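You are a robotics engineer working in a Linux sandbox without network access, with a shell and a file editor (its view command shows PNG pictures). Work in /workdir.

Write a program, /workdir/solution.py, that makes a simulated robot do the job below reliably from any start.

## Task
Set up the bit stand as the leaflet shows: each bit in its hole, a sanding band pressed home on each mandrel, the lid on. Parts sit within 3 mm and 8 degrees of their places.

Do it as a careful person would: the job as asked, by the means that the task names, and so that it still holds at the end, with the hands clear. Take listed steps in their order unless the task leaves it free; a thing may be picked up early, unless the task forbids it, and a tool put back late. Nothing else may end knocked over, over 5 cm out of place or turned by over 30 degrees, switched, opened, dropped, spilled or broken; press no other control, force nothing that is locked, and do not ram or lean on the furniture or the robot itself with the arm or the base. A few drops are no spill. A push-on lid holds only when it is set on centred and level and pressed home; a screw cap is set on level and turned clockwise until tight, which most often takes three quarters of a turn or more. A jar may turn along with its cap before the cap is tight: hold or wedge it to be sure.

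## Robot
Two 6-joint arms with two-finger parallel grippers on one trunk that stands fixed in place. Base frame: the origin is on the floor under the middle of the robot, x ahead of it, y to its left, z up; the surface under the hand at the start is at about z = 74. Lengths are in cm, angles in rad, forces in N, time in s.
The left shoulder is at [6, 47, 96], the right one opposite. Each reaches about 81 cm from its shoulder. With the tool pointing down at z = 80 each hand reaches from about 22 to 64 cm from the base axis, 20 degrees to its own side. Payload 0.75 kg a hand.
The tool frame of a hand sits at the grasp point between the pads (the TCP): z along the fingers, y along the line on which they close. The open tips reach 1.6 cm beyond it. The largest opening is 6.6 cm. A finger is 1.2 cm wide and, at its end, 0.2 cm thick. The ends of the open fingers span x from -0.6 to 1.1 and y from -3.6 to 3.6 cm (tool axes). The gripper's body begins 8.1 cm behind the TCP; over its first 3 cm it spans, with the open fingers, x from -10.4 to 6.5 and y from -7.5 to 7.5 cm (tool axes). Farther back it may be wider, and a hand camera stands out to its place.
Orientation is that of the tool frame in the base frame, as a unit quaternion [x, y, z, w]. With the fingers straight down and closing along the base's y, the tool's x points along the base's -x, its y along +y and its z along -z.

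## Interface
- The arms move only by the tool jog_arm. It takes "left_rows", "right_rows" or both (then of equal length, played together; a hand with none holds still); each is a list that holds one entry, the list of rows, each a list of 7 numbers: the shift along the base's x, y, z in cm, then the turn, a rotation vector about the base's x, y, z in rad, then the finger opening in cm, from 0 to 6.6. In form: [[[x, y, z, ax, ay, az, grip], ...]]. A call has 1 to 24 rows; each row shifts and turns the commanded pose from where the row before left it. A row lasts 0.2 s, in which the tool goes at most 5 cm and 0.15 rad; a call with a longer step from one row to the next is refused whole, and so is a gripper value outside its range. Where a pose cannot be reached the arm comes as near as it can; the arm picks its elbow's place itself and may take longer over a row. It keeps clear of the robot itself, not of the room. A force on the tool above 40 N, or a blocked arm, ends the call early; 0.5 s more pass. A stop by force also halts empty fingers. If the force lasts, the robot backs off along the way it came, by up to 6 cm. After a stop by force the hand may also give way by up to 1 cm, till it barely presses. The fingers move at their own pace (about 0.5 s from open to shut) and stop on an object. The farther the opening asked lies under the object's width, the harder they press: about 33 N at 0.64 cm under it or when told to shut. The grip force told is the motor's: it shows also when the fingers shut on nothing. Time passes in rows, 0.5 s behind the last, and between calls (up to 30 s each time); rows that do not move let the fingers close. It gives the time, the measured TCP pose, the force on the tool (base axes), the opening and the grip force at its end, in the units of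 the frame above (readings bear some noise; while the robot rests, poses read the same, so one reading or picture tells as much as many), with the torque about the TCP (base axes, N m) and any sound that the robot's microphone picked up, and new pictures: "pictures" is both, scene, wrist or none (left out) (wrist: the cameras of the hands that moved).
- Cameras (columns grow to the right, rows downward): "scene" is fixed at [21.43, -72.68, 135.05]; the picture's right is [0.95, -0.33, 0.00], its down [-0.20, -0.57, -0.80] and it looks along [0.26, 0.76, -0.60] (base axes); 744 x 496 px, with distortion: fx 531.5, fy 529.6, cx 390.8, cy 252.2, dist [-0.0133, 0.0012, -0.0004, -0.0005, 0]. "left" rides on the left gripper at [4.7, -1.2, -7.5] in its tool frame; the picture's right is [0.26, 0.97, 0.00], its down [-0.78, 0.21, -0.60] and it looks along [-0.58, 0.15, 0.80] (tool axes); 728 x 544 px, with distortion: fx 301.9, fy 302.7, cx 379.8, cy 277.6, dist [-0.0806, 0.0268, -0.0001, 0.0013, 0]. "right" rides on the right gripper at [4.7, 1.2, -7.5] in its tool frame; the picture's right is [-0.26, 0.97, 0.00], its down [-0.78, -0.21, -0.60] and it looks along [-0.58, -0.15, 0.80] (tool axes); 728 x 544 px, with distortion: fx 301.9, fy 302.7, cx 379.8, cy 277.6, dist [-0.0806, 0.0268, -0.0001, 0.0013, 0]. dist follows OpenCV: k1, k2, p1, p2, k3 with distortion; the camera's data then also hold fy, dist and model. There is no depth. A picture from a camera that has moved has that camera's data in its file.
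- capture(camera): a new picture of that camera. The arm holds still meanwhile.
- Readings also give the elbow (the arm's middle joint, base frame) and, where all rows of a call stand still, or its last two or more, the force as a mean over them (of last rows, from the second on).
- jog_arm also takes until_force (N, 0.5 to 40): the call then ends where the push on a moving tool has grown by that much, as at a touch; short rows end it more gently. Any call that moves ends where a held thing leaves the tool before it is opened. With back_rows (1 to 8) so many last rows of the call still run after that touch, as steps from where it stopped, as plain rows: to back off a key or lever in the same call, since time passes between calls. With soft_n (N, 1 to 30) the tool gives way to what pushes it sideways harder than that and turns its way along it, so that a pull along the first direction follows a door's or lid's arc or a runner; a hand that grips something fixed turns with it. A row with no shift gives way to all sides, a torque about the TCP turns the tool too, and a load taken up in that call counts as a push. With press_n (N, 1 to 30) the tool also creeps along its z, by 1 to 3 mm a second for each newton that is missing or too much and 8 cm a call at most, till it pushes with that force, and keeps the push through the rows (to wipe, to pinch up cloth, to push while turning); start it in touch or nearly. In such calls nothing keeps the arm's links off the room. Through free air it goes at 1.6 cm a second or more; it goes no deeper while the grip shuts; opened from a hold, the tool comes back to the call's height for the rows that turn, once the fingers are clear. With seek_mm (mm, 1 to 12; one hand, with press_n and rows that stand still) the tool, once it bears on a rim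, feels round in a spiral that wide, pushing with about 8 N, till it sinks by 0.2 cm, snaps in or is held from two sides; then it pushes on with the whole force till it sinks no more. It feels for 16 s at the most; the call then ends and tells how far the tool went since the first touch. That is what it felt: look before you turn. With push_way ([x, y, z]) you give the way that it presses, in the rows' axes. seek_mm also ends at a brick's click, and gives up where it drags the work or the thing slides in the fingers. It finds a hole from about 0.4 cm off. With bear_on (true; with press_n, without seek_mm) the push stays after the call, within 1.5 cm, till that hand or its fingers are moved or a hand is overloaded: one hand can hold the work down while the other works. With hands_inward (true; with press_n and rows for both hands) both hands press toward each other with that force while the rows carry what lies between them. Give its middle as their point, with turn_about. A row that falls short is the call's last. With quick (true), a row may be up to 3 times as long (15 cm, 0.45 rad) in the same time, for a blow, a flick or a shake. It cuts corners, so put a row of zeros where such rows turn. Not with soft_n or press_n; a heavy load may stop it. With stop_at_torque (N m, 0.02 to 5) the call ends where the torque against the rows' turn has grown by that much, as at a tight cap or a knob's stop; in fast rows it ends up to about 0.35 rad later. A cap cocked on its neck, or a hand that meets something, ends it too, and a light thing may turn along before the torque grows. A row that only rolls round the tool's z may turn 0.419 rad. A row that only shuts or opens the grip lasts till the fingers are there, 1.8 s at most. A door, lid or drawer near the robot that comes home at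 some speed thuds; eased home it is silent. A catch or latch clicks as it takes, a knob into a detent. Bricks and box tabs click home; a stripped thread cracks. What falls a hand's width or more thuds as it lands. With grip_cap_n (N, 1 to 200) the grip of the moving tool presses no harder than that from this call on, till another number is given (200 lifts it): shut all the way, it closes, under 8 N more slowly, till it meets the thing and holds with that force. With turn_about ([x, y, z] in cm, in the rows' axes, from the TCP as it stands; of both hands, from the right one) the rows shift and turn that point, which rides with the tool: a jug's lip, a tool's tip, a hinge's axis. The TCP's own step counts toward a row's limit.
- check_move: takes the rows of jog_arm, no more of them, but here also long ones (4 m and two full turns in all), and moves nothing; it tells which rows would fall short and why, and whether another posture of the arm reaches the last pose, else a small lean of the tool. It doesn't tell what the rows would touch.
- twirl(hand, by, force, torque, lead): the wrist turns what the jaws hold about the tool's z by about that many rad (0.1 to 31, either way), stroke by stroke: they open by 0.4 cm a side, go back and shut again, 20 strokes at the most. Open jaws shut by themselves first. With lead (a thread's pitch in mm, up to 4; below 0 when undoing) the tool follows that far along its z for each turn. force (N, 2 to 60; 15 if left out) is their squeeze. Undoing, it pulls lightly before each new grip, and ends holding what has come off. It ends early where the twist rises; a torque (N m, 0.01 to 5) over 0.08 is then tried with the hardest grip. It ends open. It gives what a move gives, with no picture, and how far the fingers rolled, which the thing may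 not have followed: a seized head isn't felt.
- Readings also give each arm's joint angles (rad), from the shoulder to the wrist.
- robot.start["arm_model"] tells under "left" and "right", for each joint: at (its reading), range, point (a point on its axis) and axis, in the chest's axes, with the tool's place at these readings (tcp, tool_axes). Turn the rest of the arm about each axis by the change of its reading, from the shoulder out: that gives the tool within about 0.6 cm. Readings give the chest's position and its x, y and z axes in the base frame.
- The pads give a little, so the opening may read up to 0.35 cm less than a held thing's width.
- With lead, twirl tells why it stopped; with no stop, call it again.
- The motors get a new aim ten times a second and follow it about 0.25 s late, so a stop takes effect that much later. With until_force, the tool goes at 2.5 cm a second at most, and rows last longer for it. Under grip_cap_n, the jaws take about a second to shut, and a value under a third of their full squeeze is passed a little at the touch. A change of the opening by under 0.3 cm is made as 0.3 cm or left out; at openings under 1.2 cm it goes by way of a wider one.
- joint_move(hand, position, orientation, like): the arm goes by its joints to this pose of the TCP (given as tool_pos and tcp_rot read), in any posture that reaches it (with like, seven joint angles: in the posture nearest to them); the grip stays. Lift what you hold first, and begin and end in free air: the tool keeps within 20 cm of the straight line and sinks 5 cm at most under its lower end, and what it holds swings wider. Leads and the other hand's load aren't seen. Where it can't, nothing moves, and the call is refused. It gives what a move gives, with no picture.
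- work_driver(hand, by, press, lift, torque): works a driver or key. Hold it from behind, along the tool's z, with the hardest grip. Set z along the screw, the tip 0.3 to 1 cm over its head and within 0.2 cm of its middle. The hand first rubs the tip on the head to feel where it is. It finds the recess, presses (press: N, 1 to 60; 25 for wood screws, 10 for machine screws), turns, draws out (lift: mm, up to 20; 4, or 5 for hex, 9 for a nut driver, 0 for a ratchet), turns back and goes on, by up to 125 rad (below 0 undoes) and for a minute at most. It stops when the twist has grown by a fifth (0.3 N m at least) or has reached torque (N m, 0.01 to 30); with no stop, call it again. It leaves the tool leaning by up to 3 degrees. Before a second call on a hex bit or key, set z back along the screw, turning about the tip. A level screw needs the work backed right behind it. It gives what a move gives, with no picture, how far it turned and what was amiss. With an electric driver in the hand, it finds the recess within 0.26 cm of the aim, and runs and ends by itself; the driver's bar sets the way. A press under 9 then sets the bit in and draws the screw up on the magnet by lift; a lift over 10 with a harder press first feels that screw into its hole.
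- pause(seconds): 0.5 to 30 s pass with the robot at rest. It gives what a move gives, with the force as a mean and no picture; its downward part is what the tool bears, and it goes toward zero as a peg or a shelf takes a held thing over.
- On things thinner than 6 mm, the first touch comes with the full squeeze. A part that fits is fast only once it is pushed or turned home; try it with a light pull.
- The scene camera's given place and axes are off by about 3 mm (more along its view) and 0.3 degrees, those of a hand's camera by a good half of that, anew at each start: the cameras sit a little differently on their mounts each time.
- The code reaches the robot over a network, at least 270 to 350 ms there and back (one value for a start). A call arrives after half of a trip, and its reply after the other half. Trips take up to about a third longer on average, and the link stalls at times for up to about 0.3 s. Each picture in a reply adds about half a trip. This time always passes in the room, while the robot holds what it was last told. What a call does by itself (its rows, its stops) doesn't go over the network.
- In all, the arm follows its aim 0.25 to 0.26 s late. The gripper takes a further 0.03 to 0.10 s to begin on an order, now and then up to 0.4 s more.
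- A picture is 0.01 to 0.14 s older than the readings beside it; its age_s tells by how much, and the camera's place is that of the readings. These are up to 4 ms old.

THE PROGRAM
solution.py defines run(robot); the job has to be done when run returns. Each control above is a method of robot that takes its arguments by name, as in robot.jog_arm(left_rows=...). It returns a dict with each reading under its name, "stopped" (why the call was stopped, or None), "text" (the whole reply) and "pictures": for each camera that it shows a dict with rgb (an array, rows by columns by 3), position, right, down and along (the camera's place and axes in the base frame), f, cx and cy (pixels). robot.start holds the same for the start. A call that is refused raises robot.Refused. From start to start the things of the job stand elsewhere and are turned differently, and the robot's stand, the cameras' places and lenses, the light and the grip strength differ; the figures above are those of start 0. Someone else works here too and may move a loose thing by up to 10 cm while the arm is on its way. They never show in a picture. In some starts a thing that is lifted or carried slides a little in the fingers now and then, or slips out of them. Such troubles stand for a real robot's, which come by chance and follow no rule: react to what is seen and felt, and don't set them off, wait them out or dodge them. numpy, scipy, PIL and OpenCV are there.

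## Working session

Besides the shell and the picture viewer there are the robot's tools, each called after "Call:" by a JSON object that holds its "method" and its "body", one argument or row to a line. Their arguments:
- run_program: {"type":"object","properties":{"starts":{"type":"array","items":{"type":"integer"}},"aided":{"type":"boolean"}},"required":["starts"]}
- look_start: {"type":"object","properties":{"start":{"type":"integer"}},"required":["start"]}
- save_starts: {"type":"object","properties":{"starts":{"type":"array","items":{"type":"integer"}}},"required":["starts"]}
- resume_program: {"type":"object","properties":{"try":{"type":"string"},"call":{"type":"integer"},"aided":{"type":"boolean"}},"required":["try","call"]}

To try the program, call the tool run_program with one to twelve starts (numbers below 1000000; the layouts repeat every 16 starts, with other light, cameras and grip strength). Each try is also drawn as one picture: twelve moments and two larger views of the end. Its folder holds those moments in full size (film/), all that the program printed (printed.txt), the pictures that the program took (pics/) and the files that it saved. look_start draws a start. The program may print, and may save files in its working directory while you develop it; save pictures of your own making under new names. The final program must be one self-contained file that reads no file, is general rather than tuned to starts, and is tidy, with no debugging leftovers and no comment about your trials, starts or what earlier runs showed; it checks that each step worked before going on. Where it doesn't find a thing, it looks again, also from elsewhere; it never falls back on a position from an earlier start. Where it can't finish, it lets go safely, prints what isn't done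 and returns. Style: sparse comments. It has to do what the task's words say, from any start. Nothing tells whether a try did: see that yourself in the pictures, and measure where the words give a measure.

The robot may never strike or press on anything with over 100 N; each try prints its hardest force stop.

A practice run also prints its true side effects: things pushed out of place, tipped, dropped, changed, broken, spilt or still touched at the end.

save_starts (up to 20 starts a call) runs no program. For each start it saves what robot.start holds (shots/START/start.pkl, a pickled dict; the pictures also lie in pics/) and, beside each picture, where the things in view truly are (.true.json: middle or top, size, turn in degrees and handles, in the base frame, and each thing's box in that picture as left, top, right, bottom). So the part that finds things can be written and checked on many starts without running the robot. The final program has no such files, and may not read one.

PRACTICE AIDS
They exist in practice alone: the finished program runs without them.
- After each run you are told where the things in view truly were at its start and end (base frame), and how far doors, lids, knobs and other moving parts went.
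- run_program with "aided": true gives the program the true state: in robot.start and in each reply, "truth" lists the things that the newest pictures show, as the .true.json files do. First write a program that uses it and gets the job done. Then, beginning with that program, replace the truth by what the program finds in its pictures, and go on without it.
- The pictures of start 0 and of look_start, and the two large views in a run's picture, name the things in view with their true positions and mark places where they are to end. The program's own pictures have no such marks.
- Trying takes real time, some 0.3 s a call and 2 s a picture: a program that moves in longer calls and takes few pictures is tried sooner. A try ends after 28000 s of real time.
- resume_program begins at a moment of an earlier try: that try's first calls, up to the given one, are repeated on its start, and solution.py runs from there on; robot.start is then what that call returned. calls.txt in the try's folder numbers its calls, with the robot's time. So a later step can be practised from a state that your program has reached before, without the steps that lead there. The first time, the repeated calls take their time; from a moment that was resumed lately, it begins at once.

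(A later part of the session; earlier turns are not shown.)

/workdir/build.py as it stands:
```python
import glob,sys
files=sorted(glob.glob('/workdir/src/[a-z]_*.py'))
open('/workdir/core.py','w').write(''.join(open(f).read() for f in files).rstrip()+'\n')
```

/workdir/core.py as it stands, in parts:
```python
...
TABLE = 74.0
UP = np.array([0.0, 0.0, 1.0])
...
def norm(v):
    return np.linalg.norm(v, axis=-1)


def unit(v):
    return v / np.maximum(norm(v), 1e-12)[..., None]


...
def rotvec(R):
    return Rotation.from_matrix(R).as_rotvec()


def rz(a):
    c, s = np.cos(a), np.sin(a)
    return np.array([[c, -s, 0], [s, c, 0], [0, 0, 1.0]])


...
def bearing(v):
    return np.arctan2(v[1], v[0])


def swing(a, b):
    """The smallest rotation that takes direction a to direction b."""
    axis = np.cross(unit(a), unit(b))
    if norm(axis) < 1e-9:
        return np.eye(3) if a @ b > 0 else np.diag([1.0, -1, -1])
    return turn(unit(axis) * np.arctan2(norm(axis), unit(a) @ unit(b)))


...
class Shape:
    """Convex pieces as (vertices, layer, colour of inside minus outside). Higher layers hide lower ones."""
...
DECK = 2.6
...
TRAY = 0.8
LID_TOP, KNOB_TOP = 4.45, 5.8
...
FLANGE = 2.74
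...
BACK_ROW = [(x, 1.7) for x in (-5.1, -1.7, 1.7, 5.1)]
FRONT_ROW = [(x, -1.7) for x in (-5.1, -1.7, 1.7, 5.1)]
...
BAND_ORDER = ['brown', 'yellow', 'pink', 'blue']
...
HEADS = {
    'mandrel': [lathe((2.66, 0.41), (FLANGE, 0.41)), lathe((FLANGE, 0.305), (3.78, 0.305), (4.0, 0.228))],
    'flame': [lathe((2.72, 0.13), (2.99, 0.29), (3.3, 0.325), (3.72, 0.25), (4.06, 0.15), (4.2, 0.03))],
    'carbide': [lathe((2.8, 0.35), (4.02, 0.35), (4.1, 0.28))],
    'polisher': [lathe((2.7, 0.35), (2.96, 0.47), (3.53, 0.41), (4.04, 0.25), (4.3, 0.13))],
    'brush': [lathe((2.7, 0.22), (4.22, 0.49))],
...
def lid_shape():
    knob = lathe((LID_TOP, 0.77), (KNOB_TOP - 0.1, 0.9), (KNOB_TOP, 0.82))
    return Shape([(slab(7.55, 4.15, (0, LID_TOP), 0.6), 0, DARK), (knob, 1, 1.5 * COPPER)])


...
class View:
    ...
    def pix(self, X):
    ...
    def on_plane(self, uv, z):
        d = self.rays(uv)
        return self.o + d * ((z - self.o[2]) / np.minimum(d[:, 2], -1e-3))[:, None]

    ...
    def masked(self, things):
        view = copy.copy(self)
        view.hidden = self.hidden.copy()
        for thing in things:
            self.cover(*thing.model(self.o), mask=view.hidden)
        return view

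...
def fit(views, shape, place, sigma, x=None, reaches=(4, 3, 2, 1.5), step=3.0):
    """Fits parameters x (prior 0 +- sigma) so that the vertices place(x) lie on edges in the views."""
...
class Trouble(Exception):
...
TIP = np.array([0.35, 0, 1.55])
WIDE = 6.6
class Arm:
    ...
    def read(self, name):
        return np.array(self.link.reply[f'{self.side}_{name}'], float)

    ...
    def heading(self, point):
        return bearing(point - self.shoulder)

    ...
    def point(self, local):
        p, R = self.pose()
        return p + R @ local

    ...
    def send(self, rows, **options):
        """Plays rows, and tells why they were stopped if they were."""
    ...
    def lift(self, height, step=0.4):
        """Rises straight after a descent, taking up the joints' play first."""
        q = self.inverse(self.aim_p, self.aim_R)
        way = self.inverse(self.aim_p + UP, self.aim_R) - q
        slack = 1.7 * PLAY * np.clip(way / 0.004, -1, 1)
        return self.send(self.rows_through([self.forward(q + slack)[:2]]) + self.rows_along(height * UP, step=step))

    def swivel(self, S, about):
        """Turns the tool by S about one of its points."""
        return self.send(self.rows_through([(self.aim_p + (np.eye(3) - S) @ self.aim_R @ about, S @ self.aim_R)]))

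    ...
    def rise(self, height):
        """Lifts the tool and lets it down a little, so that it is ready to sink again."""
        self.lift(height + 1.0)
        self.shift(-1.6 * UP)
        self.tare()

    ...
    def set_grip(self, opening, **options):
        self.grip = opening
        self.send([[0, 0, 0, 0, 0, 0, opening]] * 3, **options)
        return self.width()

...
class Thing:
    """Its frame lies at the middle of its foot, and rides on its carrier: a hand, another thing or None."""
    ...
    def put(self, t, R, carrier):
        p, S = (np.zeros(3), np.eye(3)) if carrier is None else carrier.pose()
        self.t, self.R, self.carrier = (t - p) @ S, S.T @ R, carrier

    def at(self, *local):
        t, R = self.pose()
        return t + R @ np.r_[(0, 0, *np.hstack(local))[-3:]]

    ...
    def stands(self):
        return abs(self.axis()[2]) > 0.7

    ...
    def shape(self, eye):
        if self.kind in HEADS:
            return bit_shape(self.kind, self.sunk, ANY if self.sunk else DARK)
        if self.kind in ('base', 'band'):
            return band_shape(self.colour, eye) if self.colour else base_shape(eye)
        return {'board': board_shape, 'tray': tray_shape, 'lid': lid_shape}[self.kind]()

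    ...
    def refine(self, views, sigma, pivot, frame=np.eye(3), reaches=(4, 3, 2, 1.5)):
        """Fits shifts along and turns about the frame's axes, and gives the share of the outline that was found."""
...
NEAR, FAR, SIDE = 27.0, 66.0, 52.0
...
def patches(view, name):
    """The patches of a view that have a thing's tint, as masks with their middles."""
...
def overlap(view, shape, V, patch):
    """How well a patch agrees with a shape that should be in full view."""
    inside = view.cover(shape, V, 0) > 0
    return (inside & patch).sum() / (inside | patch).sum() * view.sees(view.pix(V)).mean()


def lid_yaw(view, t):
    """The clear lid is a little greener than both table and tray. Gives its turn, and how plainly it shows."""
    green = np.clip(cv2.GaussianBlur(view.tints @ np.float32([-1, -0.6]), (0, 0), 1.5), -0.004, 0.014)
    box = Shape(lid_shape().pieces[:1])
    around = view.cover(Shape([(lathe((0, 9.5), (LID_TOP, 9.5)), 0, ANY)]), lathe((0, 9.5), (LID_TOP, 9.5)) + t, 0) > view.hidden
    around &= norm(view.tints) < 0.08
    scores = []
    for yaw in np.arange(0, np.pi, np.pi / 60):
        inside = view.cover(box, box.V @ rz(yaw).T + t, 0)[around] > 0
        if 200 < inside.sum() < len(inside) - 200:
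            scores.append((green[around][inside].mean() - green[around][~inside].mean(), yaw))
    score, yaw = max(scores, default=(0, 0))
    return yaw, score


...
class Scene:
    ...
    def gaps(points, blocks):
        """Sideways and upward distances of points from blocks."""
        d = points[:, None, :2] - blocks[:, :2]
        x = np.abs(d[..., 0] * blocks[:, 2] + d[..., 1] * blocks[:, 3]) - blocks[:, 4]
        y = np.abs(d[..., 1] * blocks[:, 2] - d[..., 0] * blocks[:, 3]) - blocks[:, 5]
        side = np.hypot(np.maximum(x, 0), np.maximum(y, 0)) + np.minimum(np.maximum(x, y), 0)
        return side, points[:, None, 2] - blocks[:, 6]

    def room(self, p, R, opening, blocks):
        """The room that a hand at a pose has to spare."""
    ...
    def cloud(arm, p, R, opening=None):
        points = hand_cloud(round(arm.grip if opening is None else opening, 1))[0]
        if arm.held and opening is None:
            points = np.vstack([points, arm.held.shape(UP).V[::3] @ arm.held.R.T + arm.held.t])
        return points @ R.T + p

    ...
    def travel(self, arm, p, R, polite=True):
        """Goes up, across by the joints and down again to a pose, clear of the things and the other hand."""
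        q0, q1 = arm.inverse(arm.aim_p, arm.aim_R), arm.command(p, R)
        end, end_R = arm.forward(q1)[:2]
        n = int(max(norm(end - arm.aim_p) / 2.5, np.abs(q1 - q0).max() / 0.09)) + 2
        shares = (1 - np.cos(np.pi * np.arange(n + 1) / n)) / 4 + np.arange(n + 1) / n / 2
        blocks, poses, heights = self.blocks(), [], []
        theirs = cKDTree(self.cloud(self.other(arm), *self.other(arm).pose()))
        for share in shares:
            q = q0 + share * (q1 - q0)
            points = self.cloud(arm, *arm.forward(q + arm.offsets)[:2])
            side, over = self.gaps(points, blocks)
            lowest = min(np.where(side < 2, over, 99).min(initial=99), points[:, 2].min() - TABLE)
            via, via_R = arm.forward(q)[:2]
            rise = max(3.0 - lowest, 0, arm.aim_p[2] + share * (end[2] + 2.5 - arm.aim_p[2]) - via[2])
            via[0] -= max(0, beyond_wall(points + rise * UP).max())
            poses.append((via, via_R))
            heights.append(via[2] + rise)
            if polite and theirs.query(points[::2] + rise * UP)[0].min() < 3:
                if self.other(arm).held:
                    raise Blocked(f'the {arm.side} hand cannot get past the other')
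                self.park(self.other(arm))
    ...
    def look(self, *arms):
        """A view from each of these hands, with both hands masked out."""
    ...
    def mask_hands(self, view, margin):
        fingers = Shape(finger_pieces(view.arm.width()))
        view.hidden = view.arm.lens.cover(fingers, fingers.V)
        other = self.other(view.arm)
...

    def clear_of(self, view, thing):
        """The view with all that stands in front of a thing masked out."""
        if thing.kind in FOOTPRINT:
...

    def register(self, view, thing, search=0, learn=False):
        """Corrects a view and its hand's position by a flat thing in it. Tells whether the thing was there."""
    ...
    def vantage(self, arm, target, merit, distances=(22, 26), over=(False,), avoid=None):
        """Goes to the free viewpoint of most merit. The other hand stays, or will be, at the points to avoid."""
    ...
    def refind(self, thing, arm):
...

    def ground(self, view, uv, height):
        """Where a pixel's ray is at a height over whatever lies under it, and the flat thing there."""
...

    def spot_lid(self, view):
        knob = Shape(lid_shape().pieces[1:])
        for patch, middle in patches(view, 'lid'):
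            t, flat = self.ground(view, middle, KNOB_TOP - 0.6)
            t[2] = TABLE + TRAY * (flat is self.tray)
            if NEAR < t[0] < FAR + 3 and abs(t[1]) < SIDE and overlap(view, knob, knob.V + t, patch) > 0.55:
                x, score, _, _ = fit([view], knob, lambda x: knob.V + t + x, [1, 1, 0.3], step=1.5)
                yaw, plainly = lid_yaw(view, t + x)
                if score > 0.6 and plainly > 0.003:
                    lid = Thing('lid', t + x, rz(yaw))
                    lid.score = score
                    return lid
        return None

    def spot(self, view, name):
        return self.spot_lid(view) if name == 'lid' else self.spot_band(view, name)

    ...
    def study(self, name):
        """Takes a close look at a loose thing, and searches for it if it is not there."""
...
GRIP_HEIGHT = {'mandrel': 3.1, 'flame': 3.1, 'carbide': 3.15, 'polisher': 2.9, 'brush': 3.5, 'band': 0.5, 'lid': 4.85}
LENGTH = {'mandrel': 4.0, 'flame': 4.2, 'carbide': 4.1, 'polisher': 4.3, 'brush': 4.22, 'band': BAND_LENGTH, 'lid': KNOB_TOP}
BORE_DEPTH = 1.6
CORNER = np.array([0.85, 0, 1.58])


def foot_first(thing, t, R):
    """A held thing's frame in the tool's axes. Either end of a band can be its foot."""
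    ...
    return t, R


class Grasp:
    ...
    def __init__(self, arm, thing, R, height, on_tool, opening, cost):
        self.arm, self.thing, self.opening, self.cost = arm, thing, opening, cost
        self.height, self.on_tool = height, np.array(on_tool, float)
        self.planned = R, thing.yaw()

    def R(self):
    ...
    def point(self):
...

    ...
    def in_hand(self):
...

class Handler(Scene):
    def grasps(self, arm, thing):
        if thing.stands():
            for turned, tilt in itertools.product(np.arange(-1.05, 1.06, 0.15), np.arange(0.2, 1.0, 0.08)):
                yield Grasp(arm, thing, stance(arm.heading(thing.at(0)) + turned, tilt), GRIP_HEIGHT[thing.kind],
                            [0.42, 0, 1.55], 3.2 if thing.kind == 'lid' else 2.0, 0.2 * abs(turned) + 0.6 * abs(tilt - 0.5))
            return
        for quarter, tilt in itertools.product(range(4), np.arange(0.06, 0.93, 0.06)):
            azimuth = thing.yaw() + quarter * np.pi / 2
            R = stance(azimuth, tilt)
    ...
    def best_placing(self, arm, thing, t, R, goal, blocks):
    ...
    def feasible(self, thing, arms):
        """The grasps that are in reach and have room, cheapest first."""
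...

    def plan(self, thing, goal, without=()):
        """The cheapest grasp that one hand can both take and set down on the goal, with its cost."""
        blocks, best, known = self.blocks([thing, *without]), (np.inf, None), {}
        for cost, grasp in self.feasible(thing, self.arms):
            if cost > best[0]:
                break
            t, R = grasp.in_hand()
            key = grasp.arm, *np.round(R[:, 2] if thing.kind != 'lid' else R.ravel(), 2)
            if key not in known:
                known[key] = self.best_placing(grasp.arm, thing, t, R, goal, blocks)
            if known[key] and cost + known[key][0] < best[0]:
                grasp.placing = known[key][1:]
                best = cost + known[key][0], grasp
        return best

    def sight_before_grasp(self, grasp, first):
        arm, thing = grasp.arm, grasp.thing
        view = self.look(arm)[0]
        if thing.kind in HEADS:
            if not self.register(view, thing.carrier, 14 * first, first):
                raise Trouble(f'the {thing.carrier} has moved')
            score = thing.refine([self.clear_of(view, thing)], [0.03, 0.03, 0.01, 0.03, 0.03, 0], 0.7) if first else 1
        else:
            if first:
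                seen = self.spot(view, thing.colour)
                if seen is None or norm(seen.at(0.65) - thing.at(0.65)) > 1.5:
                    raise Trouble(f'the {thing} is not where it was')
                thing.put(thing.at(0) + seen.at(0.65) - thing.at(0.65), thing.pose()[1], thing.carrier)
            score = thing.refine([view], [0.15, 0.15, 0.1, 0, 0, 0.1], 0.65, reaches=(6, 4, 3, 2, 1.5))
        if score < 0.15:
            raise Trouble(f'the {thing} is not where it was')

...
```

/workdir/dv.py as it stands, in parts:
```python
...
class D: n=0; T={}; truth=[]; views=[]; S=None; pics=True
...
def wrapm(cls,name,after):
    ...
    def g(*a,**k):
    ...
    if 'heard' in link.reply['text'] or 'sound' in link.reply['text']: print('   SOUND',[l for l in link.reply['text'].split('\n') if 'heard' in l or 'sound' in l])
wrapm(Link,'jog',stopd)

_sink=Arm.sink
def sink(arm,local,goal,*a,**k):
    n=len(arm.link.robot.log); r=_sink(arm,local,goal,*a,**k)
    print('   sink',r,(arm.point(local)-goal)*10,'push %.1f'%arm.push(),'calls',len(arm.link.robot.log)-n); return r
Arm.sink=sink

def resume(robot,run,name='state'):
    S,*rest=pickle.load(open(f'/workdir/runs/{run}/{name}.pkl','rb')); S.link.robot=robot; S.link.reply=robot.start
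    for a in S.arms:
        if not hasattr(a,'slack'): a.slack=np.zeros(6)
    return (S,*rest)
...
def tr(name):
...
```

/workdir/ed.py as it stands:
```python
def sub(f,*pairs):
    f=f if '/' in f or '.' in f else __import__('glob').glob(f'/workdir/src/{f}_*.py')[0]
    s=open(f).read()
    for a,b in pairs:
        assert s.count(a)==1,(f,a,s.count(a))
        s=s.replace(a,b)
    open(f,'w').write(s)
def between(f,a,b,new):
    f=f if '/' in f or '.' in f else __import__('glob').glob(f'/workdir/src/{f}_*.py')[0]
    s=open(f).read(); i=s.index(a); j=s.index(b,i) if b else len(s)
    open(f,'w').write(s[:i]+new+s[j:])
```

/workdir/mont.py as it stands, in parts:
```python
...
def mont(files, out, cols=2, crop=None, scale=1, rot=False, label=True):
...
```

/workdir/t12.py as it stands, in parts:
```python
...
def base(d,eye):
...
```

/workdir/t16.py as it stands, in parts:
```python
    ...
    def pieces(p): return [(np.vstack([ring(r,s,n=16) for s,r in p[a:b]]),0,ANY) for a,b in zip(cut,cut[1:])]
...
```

View /workdir/v/a.jpg

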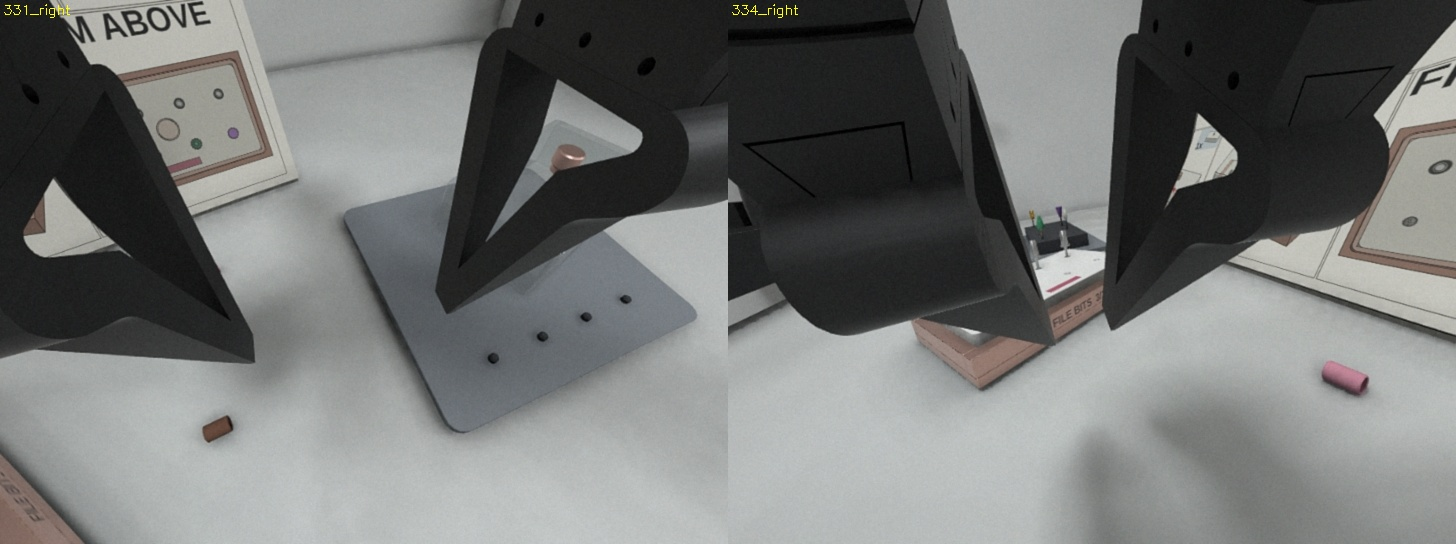

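```bash
cd /workdir && python - <<'E'
from ed import *
sub('g',("""            lowest = min(np.where(side < 2, over, 99).min(initial=99), points[:, 2].min() - TABLE)
""","""            lowest = min(np.where(side < 2, over, 99).min(initial=99), points[:, 2].min() - floor)
"""),
("""        blocks, poses, heights = self.blocks(), [], []
""","""        blocks, poses, heights = self.blocks(), [], []
        floor = TABLE + 4 * (norm((end - arm.aim_p)[:2]) > 4)
"""))
sub('h',("""class Handler(Scene):
""","""class Planner(Scene):
"""),
("BORE_DEPTH = 1.6\n","BORE_DEPTH = 1.6\nSTAGES = [(x, y) for x in (33, 37, 41, 45) for y in range(-32, 33, 4)]\n"),
("""    def plan(self, thing, goal, without=()):""","""    def plan(self, thing, goal, without=()):"""),
("                grasp.placing = known[key][1:]\n",""))
between('h',"    def sight_before_grasp",None,'''    def stagings(self, arm, thing, t, R, up):
        """Hand poses that lay a held thing on the bare table, easiest first; each with the thing as it then lies."""
        axis = R[:, 2]
        if thing.kind in HEADS or abs(axis @ up) < 0.7:
            up = unit(up - 0.1 * UP - (up - 0.1 * UP) @ axis * axis)
        S = swing(axis if abs(axis @ up) > 0.7 else up, UP)
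        V = thing.shape(UP).V @ R.T + t
        height = TABLE - (np.vstack([V, CORNER]) @ S[2]).min()
        blocks, options = self.blocks([thing]), []
        for spot, turned in itertools.product(STAGES, np.arange(-1.5, 1.6, 0.3)):
            tool = rz(arm.heading(np.r_[spot, 0]) + turned - bearing(S[:, 2])) @ S
            p = np.r_[spot - (tool @ t)[:2], height]
            ease = min(arm.ease(p + h * UP, tool) for h in (0, 4))
            if ease > 0.2:
                options.append((1 - ease + 0.1 * abs(turned) + 0.01 * norm(spot - thing.at(0)[:2]), p, tool))
        for _, p, tool in sorted(options, key=lambda c: c[0]):
            points = V[::2] @ tool.T + p
            if self.gaps(points, blocks)[0].min() > 2.5 and points[:, 0].min() > NEAR and self.room(p, tool, 2.4, blocks) > 0:
                yield p, tool, Thing(thing.kind, p + tool @ t, tool @ R, None, thing.colour)

    def best_staging(self, arm, thing, t, R, up, goal, without):
        """A staging from which the thing can well be brought to the goal, with its cost."""
        best = np.inf, None
        for p, tool, laid in itertools.islice(self.stagings(arm, thing, t, R, up), 0, 300, 3):
            cost = self.plan(laid, goal, [thing, *without])[0]
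            if cost < best[0]:
                best = cost, (p, tool)
            if cost < 0.35:
                break
        return best

    def choose(self, thing, goal, without):
        """A grasp that leads to the goal, directly or by way of a staging."""
        cost, grasp = self.plan(thing, goal, without)
        if cost < 1.0:
            return grasp
        for _, other in itertools.islice(self.feasible(thing, self.arms), 0, 24, 4):
            if self.best_staging(other.arm, thing, *other.in_hand(), other.R()[2], goal, without)[0] < cost - 0.4:
                other.staged = True
                return other
        if grasp is None:
            raise Trouble(f'no hand can get at the {thing}')
        return grasp


class Handler(Planner):
    def sight_before_grasp(self, grasp, first):
        arm, thing = grasp.arm, grasp.thing
        view = self.look(arm)[0]
        if thing.carrier is self.board and thing.sunk:
            if not self.register(view, self.board, 14 * first, first):
                raise Trouble('the board has moved')
            score = thing.refine([self.clear_of(view, thing)], [0.03, 0.03, 0.01, 0.03, 0.03, 0], 0.7) if first else 1
        elif thing.kind == 'lid':
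            if first:
                seen = spot_knob(view, lambda middle: view.on_plane(middle, thing.at(KNOB_TOP - 0.6)[2])[0] - (KNOB_TOP - 0.6) * UP)
                if seen is None or norm(seen - thing.at(0)) > 2:
                    raise Trouble('the lid is not where it was')
                thing.put(seen, thing.pose()[1], None)
            t, score = fit_knob(view, thing.at(0), 0.15)
            thing.put(t, thing.pose()[1], None)
        else:
            if first:
                seen = self.spot(view, thing.colour)
                if seen is None or norm(seen.at(0.65) - thing.at(0.65)) > 1.5:
                    raise Trouble(f'the {thing} is not where it was')
                thing.put(thing.at(0) + seen.at(0.65) - thing.at(0.65), thing.pose()[1], thing.carrier)
            score = thing.refine([view], [0.15, 0.15, 0.1, 0, 0, 0.1], 0.65, reaches=(6, 4, 3, 2, 1.5))
        if score < 0.15:
            raise Trouble(f'the {thing} is not where it was')

    def pick(self, grasp):
        arm, thing = grasp.arm, grasp.thing
        arm.grip = grasp.opening
        self.travel(arm, grasp.p() + 4.5 * UP, grasp.R())
        self.sight_before_grasp(grasp, True)
        S = grasp.R() @ arm.pose()[1].T
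        if norm(rotvec(S)) > 0.04:
            arm.swivel(S, grasp.on_tool)
            arm.rise(0)
        over = (thing.at(LENGTH[thing.kind])[2] + 0.4 - grasp.point()[2] if thing.stands() else 1.1) * UP
        arm.sink(grasp.on_tool, grasp.point() + over, step=0.3)
        self.sight_before_grasp(grasp, False)
        if thing.stands():
            arm.sink(grasp.on_tool, grasp.point(), step=0.25)
        else:
            arm.sink(grasp.on_tool, grasp.point() - 0.5 * UP, 4.0, step=0.2)
            self.sight_before_grasp(grasp, False)
        for force in (12, 12, 200):
            width = arm.set_grip(0, grip_cap_n=force)
        if width < 0.2:
            arm.set_grip(grasp.opening)
            arm.lift(3)
            raise Trouble(f'the fingers missed the {thing}')
        thing.put(*thing.pose(), arm)
        thing.t[1] -= (thing.t + thing.R[:, 2] * grasp.height)[1]
        thing.t, thing.R = foot_first(thing, thing.t, thing.R)
        thing.sunk, arm.held, arm.up = 0.0, thing, arm.pose()[1][2]
        arm.lift(2.5)

    def release(self, arm):
        arm.set_grip(min(max(arm.width() + 1.1, 1.6), WIDE))
        arm.held = None

    def set_aside(self, arm, goal, without):
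        thing = arm.held
        _, pose = self.best_staging(arm, thing, thing.t, thing.R, arm.up, goal, without)
        if pose is None:
            raise Trouble(f'there is no place to lay the {thing} down')
        p, R = pose
        self.travel(arm, p + 2 * UP, R)
        arm.sink(np.zeros(3), p - UP, 3.5, 0.25)
        thing.put(*thing.pose(), None)
        self.release(arm)
        arm.lift(3)

    def watch(self, arm, point):
        """Brings the other hand's camera to where it sees, from the side, what a hand does at a point."""
        p, R = arm.pose()
        avoid = np.vstack([self.cloud(arm, p + h * UP, R) for h in (-3, 0, 3)])
        watcher, holes = self.other(arm), np.array([self.base.at(hole, DECK) for hole in BACK_ROW + FRONT_ROW])

        def merit(p, S, ray, distance):
            shown = (np.abs(watcher.lens.pix((holes - p) @ S) - [364, 130]) < [320, 110]).all(1).mean()
            return abs(ray @ R[:, 1]) + 0.6 * shown - 0.025 * distance - 3 * max(0.5 + ray[2], 0)

        self.vantage(watcher, point, merit, (19, 21, 23, 26, 30), avoid=avoid)

    def inspect(self, arm, search=0, mandrel=None):
        """Measures the held thing, and a mandrel under it, against the base with both cameras."""
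        views = [v for v in self.look(arm, self.other(arm)) if self.register(v, self.base, search)]
        if len(views) < 2:
            raise Trouble('the base is not where it was')
        thing = arm.held
        for view in views:
            self.mask_hands(view, 1)
        score = thing.refine([self.clear_of(v, thing) for v in views], [0.15, 0.05, 0.15, 0.06, 0.1, 0.06],
                             GRIP_HEIGHT[thing.kind], arm.pose()[1], (8, 6, 4, 3, 2, 1.5) if search else (4, 3, 2, 1.5))
        if mandrel:
            mandrel.refine([self.clear_of(v, mandrel).masked([thing]) for v in views], [0.01, 0.01, 0.005, 0.02, 0.02, 0], 0.8,
                           reaches=(2, 1.5, 1.5))
        return score

    def carry(self, arm, goal, height=2.5):
        thing = arm.held
        _, p, R = self.best_placing(arm, thing, thing.t, thing.R, goal, self.blocks())
        self.travel(arm, p + height * UP, R)
        self.watch(arm, goal + UP)

    def line_up(self, arm, goal, tolerance, mandrel=None):
        """Brings the held thing's foot upright to just over a goal."""
        thing = arm.held
        for _ in range(8):
            if thing.axis()[2] < np.cos(0.04):
                arm.swivel(swing(thing.axis(), UP), thing.t)
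                arm.rise(goal()[2] + 1.5 - thing.at(0)[2])
            arm.sink(thing.t, goal() + 0.8 * UP)
            self.inspect(arm, 0, mandrel)
            arm.sink(thing.t, goal() + 0.22 * UP)
            if norm((thing.at(0) - goal())[:2]) < tolerance and thing.axis()[2] > np.cos(0.06):
                return
            arm.rise(1.0)

    def insert(self, arm, hole):
        thing = arm.held
        mouth = lambda: self.base.at(hole, DECK)
        self.carry(arm, mouth())
        self.inspect(arm, 12)
        for _ in range(6):
            self.line_up(arm, mouth, 0.1)
            arm.sink(thing.t, mouth() - 0.5 * UP)
            self.inspect(arm)
            off = thing.at(0) - mouth()
            if off[2] < -0.25 and norm(off[:2]) < 0.15:
                break
            arm.rise(1.2)
        else:
            raise Trouble(f'the {thing} does not go into its hole')
        arm.sink(thing.t, mouth() - (BORE_DEPTH - 0.4) * UP, 8)
        self.release(arm)
        thing.sunk = BORE_DEPTH
        thing.put(mouth() - BORE_DEPTH * UP, np.eye(3), self.base)
        arm.lift(2.5)

    def press(self, arm, forces):
        """Presses down harder and harder until something is heard to go home."""
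        for force in forces:
            arm.send([[0] * 7] * 8, press_n=force, soft_n=2, push_way=[0, 0, -1])
            if self.link.reply.get('heard'):
                return True
        return False

    def sleeve(self, arm, mandrel):
        band = arm.held
        top = lambda: mandrel.at(LENGTH['mandrel'])
        self.carry(arm, top())
        self.inspect(arm, 12, mandrel)
        for _ in range(8):
            self.line_up(arm, top, 0.08, mandrel)
            if arm.sink(band.t, top() - 0.5 * UP, 4.0):
                break
            arm.rise(1.2)
        else:
            raise Trouble(f'the {band} does not go onto its mandrel')
        arm.sink(band.t, top() - 1.15 * UP, 6.0)
        self.press(arm, (8, 12, 16, 20, 25, 30))
        self.release(arm)
        band.put(mandrel.at(FLANGE), mandrel.pose()[1], mandrel)
        arm.lift(3)


''')
sub('h',("        self.planned = R, thing.yaw()\n","        self.planned, self.staged = (R, thing.yaw()), False\n"))
sub('f',("def lid_yaw(",'''def fit_knob(view, t, sigma):
    knob = Shape(lid_shape().pieces[1:])
    x, score, _, _ = fit([view], knob, lambda x: knob.V + t + x, [sigma, sigma, min(sigma, 0.3)], step=1.5)
    return t + x, score


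def spot_knob(view, locate):
    """Where the lid's foot is, going by its knob. locate gives a first guess from a pixel on the knob."""
    knob = Shape(lid_shape().pieces[1:])
    for patch, middle in patches(view, 'lid'):
        t = locate(middle)
        if NEAR < t[0] < FAR + 3 and abs(t[1]) < SIDE and overlap(view, knob, knob.V + t, patch) > 0.55:
            t, score = fit_knob(view, t, 1.0)
            if score > 0.6:
                return t
    return None


def lid_yaw('''))
between('g',"    def spot_lid","    def spot(self",'''    def spot_lid(self, view):
        def locate(middle):
            t, flat = self.ground(view, middle, KNOB_TOP - 0.6)
            return np.r_[t[:2], TABLE + TRAY * (flat is self.tray)]

        t = spot_knob(view, locate)
        yaw, plainly = (0, 0) if t is None else lid_yaw(view, t)
        if plainly < 0.003:
            return None
        lid = Thing('lid', t, rz(yaw))
        lid.score = 1.0
        return lid

''')
open('src/i_job.py','w').write('''# ---------------------------------------------------------------- the job

class Job(Handler):
    def __init__(self, robot):
        super().__init__(robot)
        self.placed = {}

    def fetch(self, name, goal, without=()):
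        """Gets a thing into a hand that can set it on the goal, and gives that hand."""
        staged = False
        for _ in range(8):
            arm = next((arm for arm in self.arms if arm.held), None)
            if arm is None:
                on_board = [t for t in self.things if t.kind == name and t.carrier is self.board and t.sunk]
                grasp = self.choose(on_board[0] if on_board else self.study(name), goal, without)
                self.pick(grasp)
                staged = grasp.staged
            elif not staged and self.best_placing(arm, arm.held, arm.held.t, arm.held.R, goal, self.blocks(without)):
                return arm
            else:
                self.set_aside(arm, goal, without)
        raise Trouble(f'no hand gets a fit hold of the {name}')

    def put_bit(self, kind, hole):
        arm = self.fetch(kind, self.base.at(hole, DECK))
        bit = arm.held
        self.insert(arm, hole)
        self.placed[hole] = bit

    def put_band(self, colour, hole):
        mandrel = self.placed[hole]
        arm = self.fetch(colour, mandrel.at(FLANGE), [mandrel])
        band = arm.held
        self.sleeve(arm, mandrel)
        self.placed[colour] = band

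    def recover(self):
        for arm in self.arms:
            if arm.held and arm.width() < 0.2:
                self.things.remove(arm.held)
                self.loose.pop(arm.held.colour or arm.held.kind, None)
                arm.held = None
            if arm.point(TIP)[2] < TABLE + 8:
                arm.lift(3)
        free = [arm for arm in self.arms if not arm.held]
        self.refind(self.base, free[0])
        if any(t.carrier is self.board and t.sunk for t in self.things) and self.left in free:
            self.refind(self.board, self.left)

    def attempt(self, step, *arguments):
        for k in range(5):
            try:
                if k:
                    self.recover()
                return step(*arguments)
            except Trouble as trouble:
                print(f'{trouble}; looking again')
        raise Trouble('gave up')
''')
sub('dv.py',("wrapm(Link,'jog',stopd)","""wrapm(Link,'jog',stopd)
def pressed(r,link,**k):
    if 'press_n' in k:
        arm=D.S.left if 'left_rows' in k else D.S.right; q=link.reply
        print('   press',k['press_n'],arm.held and (arm.held.at(0)-D.S.base.at(0))[2].round(2),arm.point(TIP),arm.read('contact_force'),q.get(arm.side+'_mean force'),q.get('heard'),q['stopped'],'w',arm.width(),arm.read('grasp_force'))
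wrapm(Link,'jog',pressed)
def chosen(g,S,thing,*a): print('   chose',thing,g.arm.side,'staged' if g.staged else 'direct','tilt %.2f'%np.arccos(-g.R()[2,2]),'open',g.opening,'at',thing.at(0),'call',len(S.link.robot.log))
wrapm(Planner,'choose',chosen)"""),
("S.link.reply=robot.start\n","S.link.reply=robot.start; D.S=S; S.__class__=Job\n"))
E
python build.py
cat > exp11.py <<'E'
from dv import *
def run(robot):
    run='026_start13' if abs(robot.start['time_s']-722)>20 else '026_start14'
    S,M,n=resume(robot,run); S.placed=dict(zip(BACK_ROW,M))
    for c,hole in zip(BAND_ORDER,BACK_ROW):
        print('=====',c); t=time.process_time()
        S.attempt(S.put_band,c,hole)
        S.look(S.left,S.right); print('end',tr(c),tr('base'),'cpu %.0f'%(time.process_time()-t))
E
```

```text
(no output)
```

Call:
{"method": "resume_program", "body": {
  "try": "026_start13",
  "call": 283,
  "aided": true
}}

```text
start 13: the program ran to its end; ended at 1632 s after 584 calls; force stops 0; side effects: fb band2 is still touched; picture: runs/032_start13/film.png
truly, at the start (base frame, cm): bit stand base middle [48.9, 5.2, 75.3], turned 37.0 degrees; ceramic flame bit middle [54.2, 25.0, 77.1], turned -86.0 degrees; silicone polisher bit middle [50.4, 21.1, 77.2], turned -86.0 degrees; nylon brush bit middle [53.8, 28.6, 77.1], turned -86.0 degrees; band mandrel middle [49.9, 28.3, 77.0], turned -86.0 degrees; band mandrel middle [50.2, 24.7, 77.0], turned -86.0 degrees; band mandrel middle [53.6, 32.2, 77.0], turned -86.0 degrees; band mandrel middle [54.5, 21.4, 77.0], turned -86.0 degrees; bit stand lid middle [55.2, -33.1, 77.7], turned 103.0 degrees; brown sanding band middle [50.2, -7.3, 74.4], turned 3.0 degrees; yellow sanding band middle [33.1, -17.6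, 74.4], turned 8.0 degrees; pink sanding band middle [60.4, -8.5, 74.4], turned 17.0 degrees; blue sanding band middle [36.5, -36.0, 74.4], turned -180.0 degrees; bit board middle [52.0, 26.6, 75.2], turned -86.0 degrees; band board middle [52.7, -27.9, 74.6], turned -94.0 degrees
truly, at the end (base frame, cm): bit stand base middle [49.1, 4.4, 75.3], turned 42.0 degrees; ceramic flame bit middle [54.1, 24.9, 77.1], turned -86.0 degrees; carbide barrel bit middle [49.6, 31.8, 77.0], turned -86.0 degrees; silicone polisher bit middle [50.4, 21.0, 77.1], turned -86.0 degrees; nylon brush bit middle [53.8, 28.5, 77.1], turned -86.0 degrees; band mandrel middle [46.7, 4.5, 77.0], turned -94.0 degrees; band mandrel middle [44.2, 2.3, 77.0], turned -97.0 degrees; band mandrel middle [51.8, 9.1, 77.0], turned -85.0 degrees; band mandrel middle [48.9, 6.5, 76.9], turned -94.0 degrees; bit stand lid middle [55.2, -33.1, 77.7], turned 103.0 degrees; brown sanding band middle [44.2, 2.3, 78.3], turned 125.0 degrees; yellow sanding band middle [46.7, 4.5, 78.3], turned 154.0 degrees; pink sanding band middle [48.6, 6.2, 78.2], turned 150.0 degrees; blue sanding band middle [51.8, 9.0, 78.3], turned -7.0 degrees; bit board middle [52.0, 26.5, 75.2], turned -86.0 degrees; bit stand leaflet middle [75.1, 4.3, 87.3], turned -84.0 degrees
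```

```bash
cd /workdir && cut -c1-230 runs/032_start13/out.txt | sed 's/array//g' | grep -v 'refine\|sink True'
```

```text
===== brown
   chose brown band right direct tilt 0.66 open 1.9 at [50.31 -7.9  74.39] call 3
the brown band is not where it was; looking again
   chose brown band right staged tilt 0.54 open 1.9 at [ 48.62 -15.97  74.39] call 16
   sink False [0.73 0.24 6.31] push 5.6 calls 6
   grip 0 {'grip_cap_n': 12} 0.78 11.7
   grip 0 {'grip_cap_n': 12} 0.78 11.8
   grip 0 {'grip_cap_n': 200} 0.78 11.4
   sink False [1.76 1.88 8.56] push 3.9 calls 8
   grip 1.8800000000000001 {} 1.85 0.0
   chose brown band right direct tilt 0.66 open 1.9 at [ 43.92 -12.09  74.4 ] call 55
   sink False [-0.26 -0.12  5.78] push 9.2 calls 5
   grip 0 {'grip_cap_n': 12} 0.74 23.4
   grip 0 {'grip_cap_n': 12} 0.74 23.5
   grip 0 {'grip_cap_n': 200} 0.74 23.2
   sink False [0.71 0.31 8.87] push 6.1 calls 7
   grip 1.84 {} 1.78 0.1
   chose brown band right direct tilt 0.66 open 1.9 at [ 43.58 -12.1   74.4 ] call 91
   sink False [-1.67 -1.15  5.6 ] push 4.4 calls 4
   grip 0 {'grip_cap_n': 12} 0.74 22.1
   grip 0 {'grip_cap_n': 12} 0.74 21.8
   grip 0 {'grip_cap_n': 200} 0.74 22.1
   sink False [1.55 1.37 9.25] push 4.5 calls 7
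   grip 1.84 {} 1.81 0.1
   chose brown band right direct tilt 0.66 open 1.9 at [ 43.8  -12.04  74.39] call 127
   sink False [-0.21  0.22  5.57] push 9.9 calls 5
   grip 0 {'grip_cap_n': 12} 0.74 23.6
   grip 0 {'grip_cap_n': 12} 0.74 23.9
   grip 0 {'grip_cap_n': 200} 0.74 24.2
   press 8 3.72 [44.04  3.77 78.09] [-3.2 -6.6 10.3] [-3.45, -6.5, 8.69] None None w 0.74 24.0
   SOUND ['heard: snap']
   press 12 3.62 [44.11  3.75 77.99] [1.7 1.7 9.1] [-3.2, -5.13, 12.04] snap None w 0.74 24.5
   grip 1.84 {} 1.85 0.0
end [([43.8, 3.5, 78.3], 0, 120.0)] [([48.9, 5.3, 75.3], 0, 37.0)] cpu 5
===== yellow
   chose yellow band right direct tilt 0.90 open 1.9 at [ 33.4  -18.31  74.4 ] call 189
   sink False [ 0.22 -0.07  5.06] push 4.7 calls 5
   grip 0 {'grip_cap_n': 12} 0.74 23.6
   grip 0 {'grip_cap_n': 12} 0.74 23.6
   grip 0 {'grip_cap_n': 200} 0.74 23.5
   press 8 3.78 [46.66  5.79 78.25] [-3.8 -7.1  9.9] [-4.42, -6.73, 8.38] None None w 0.74 23.4
   press 12 3.69 [46.86  5.9  78.15] [-3.6 -6.1 11.8] [-4.08, -6.24, 11.91] None None w 0.74 23.5
   SOUND ['heard: snap']
   press 16 3.54 [46.99  6.04 78.01] [-3.9 -6.1 16.8] [-3.78, -5.83, 15.25] snap None w 0.74 23.4
   grip 1.84 {} 1.85 0.4
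end [([46.5, 5.6, 78.3], 0, 127.0)] [([48.9, 5.3, 75.3], 0, 37.0)] cpu 3
===== pink
   chose pink band right staged tilt 0.60 open 2.4 at [60.68 -9.16 74.4 ] call 378
   sink False [ 0.47 -1.02  5.41] push 6.4 calls 5
   grip 0 {'grip_cap_n': 12} 1.26 12.2
   grip 0 {'grip_cap_n': 12} 1.26 12.7
   grip 0 {'grip_cap_n': 200} 1.26 33.2
   sink False [0.77 1.7  9.34] push 5.6 calls 8
   grip 2.3600000000000003 {} 2.33 0.4
   chose pink band right direct tilt 0.84 open 1.9 at [45.33 -9.09 74.39] call 417
   sink False [2.12 1.19 5.05] push 4.6 calls 7
   grip 0 {'grip_cap_n': 12} 0.7 25.8
   grip 0 {'grip_cap_n': 12} 0.7 26.3
   grip 0 {'grip_cap_n': 200} 0.7 26.1
   press 8 3.75 [49.46  7.85 78.14] [-3.8 -5.6  9.5] [-4.26, -6.09, 8.15] None None w 0.7 26.1
   press 12 3.67 [49.63  7.93 78.07] [-5.9 -8.  12.9] [-5.06, -6.88, 12.21] None None w 0.7 26.1
   SOUND ['heard: snap']
   press 16 3.57 [49.69  8.03 77.96] [-3.6 -4.9 17.3] [-5.57, -6.69, 15.75] snap None w 0.7 26.7
   grip 1.8 {} 1.81 0.0
end [([49.3, 7.8, 78.3], 0, 144.0)] [([49.0, 5.4, 75.3], 0, 36.0)] cpu 2
===== blue
   chose blue band right direct tilt 0.72 open 1.9 at [ 36.71 -36.59  74.4 ] call 486
   sink False [ 0.87 -0.64  5.26] push 5.6 calls 5
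   grip 0 {'grip_cap_n': 12} 0.74 19.1
   grip 0 {'grip_cap_n': 12} 0.74 19.2
   grip 0 {'grip_cap_n': 200} 0.74 19.6
 NOT registered right base #87
the base is not where it was; looking again
 NOT registered right base #88
the base is not where it was; looking again
   press 8 3.92 [51.74  9.23 78.41] [-3.5 -1.6 10.8] [-0.5, -0.37, 8.73] None None w 0.74 19.6
   press 12 3.88 [51.9   9.34 78.38] [-3.8 -3.6 13.9] [-3.27, -3.07, 12.85] None None w 0.74 19.7
   press 16 3.81 [52.    9.49 78.31] [-6.1 -7.1 18. ] [-4.18, -4.04, 16.08] None None w 0.74 19.6
   press 20 3.94 [51.97  9.46 78.44] [-2.1 -4.1 19.4] [-3.25, -4.31, 18.52] None None w 0.74 20.0
   press 25 3.97 [52.03  9.49 78.46] [-1.8 -2.  25. ] [-3.97, -5.64, 24.61] None None w 0.74 20.0
   press 30 3.99 [52.07  9.54 78.48] [ 0.6 -1.1 31.1] [-5.05, -6.66, 30.32] None None w 0.74 19.7
   grip 1.84 {} 1.85 0.3
end [([51.8, 9.0, 78.3], 177, -7.0)] [([49.1, 4.4, 75.3], 0, 42.0)] cpu 4
```

```bash
cd /workdir && cut -c1-200 runs/032_start13/out.txt | sed 's/array//g' | sed -n '/===== blue/,$p' | grep -v 'grip\|press ' | tail -32; python -c "
from mont import *
import glob
r='runs/032_start13/'
mont(sorted(glob.glob(r+'d08[78]*'))+sorted(glob.glob(r+'pics/*.png'))[-4:],'v/a.jpg',2,rot=False,scale=0.9)"
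```

```text
===== blue
   refine blue band 0.78 axis [0.01 1.   0.  ] t [ 36.71 -36.59  74.4 ]  #80
   refine blue band 0.13 axis [-0. -0.  1.] t [ 36.53 -35.97  74.  ]  #81
   chose blue band right direct tilt 0.72 open 1.9 at [ 36.71 -36.59  74.4 ] call 486
   refine blue band 0.77 axis [-0.01  1.   -0.  ] t [ 36.69 -36.68  74.41]  #82
   refine blue band 0.29 axis [-0.  0.  1.] t [ 36.59 -36.42  74.  ]  #83
   refine blue band 0.77 axis [-0.  1. -0.] t [ 36.69 -36.69  74.41]  #84
   sink True [-0.93  0.6  -0.12] push 0.6 calls 11
   refine blue band 0.89 axis [-0.01  1.   -0.  ] t [ 36.69 -36.69  74.39]  #85
   sink False [ 0.87 -0.64  5.26] push 5.6 calls 5
   refine blue band 0.87 axis [-0.01  1.   -0.  ] t [ 36.72 -36.7   74.36]  #86
 NOT registered right base #87
the base is not where it was; looking again
 NOT registered right base #88
the base is not where it was; looking again
   refine blue band 0.83 axis [-0.01 -0.01  1.  ] t [-0.02  0.02  1.86] ('R', ([ 0.74, -0.02, -0.67]), 'w', 0.74, 'F', ([-3.6, -2.6,  1.8])) #89
   refine mandrel 0.67 axis [-0.01 -0.01  1.  ] t [5.11 1.7  1.  ]  #90
   sink True [ 1.7  -0.91  0.2 ] push 0.4 calls 12
   refine blue band 0.94 axis [0.01 0.01 1.  ] t [-0.04  0.02  1.84] ('R', ([ 0.75, -0.01, -0.66]), 'w', 0.74, 'F', ([0.8, 0.8, 1.2])) #91
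   refine mandrel 0.67 axis [-0.   -0.02  1.  ] t [5.11 1.71 1.  ]  #92
   sink True [-1.46  0.7  -0.27] push 0.2 calls 3
   sink True [ 0.9  -0.21 -0.27] push 1.9 calls 3
   refine blue band 0.93 axis [0.01 0.01 1.  ] t [-0.04  0.02  1.85] ('R', ([ 0.75, -0.01, -0.66]), 'w', 0.74, 'F', ([-7.4, -6.3,  2.8])) #93
   refine mandrel 0.64 axis [-0.01 -0.05  1.  ] t [5.12 1.72 1.  ]  #94
   sink True [0.25 0.07 0.02] push 1.4 calls 6
   sink True [-1.34 -0.47  0.13] push 2.9 calls 5
   sink True [-0.39  1.53  0.33] push 5.3 calls 9
end [([51.8, 9.0, 78.3], 177, -7.0)] [([49.1, 4.4, 75.3], 0, 42.0)] cpu 4
```

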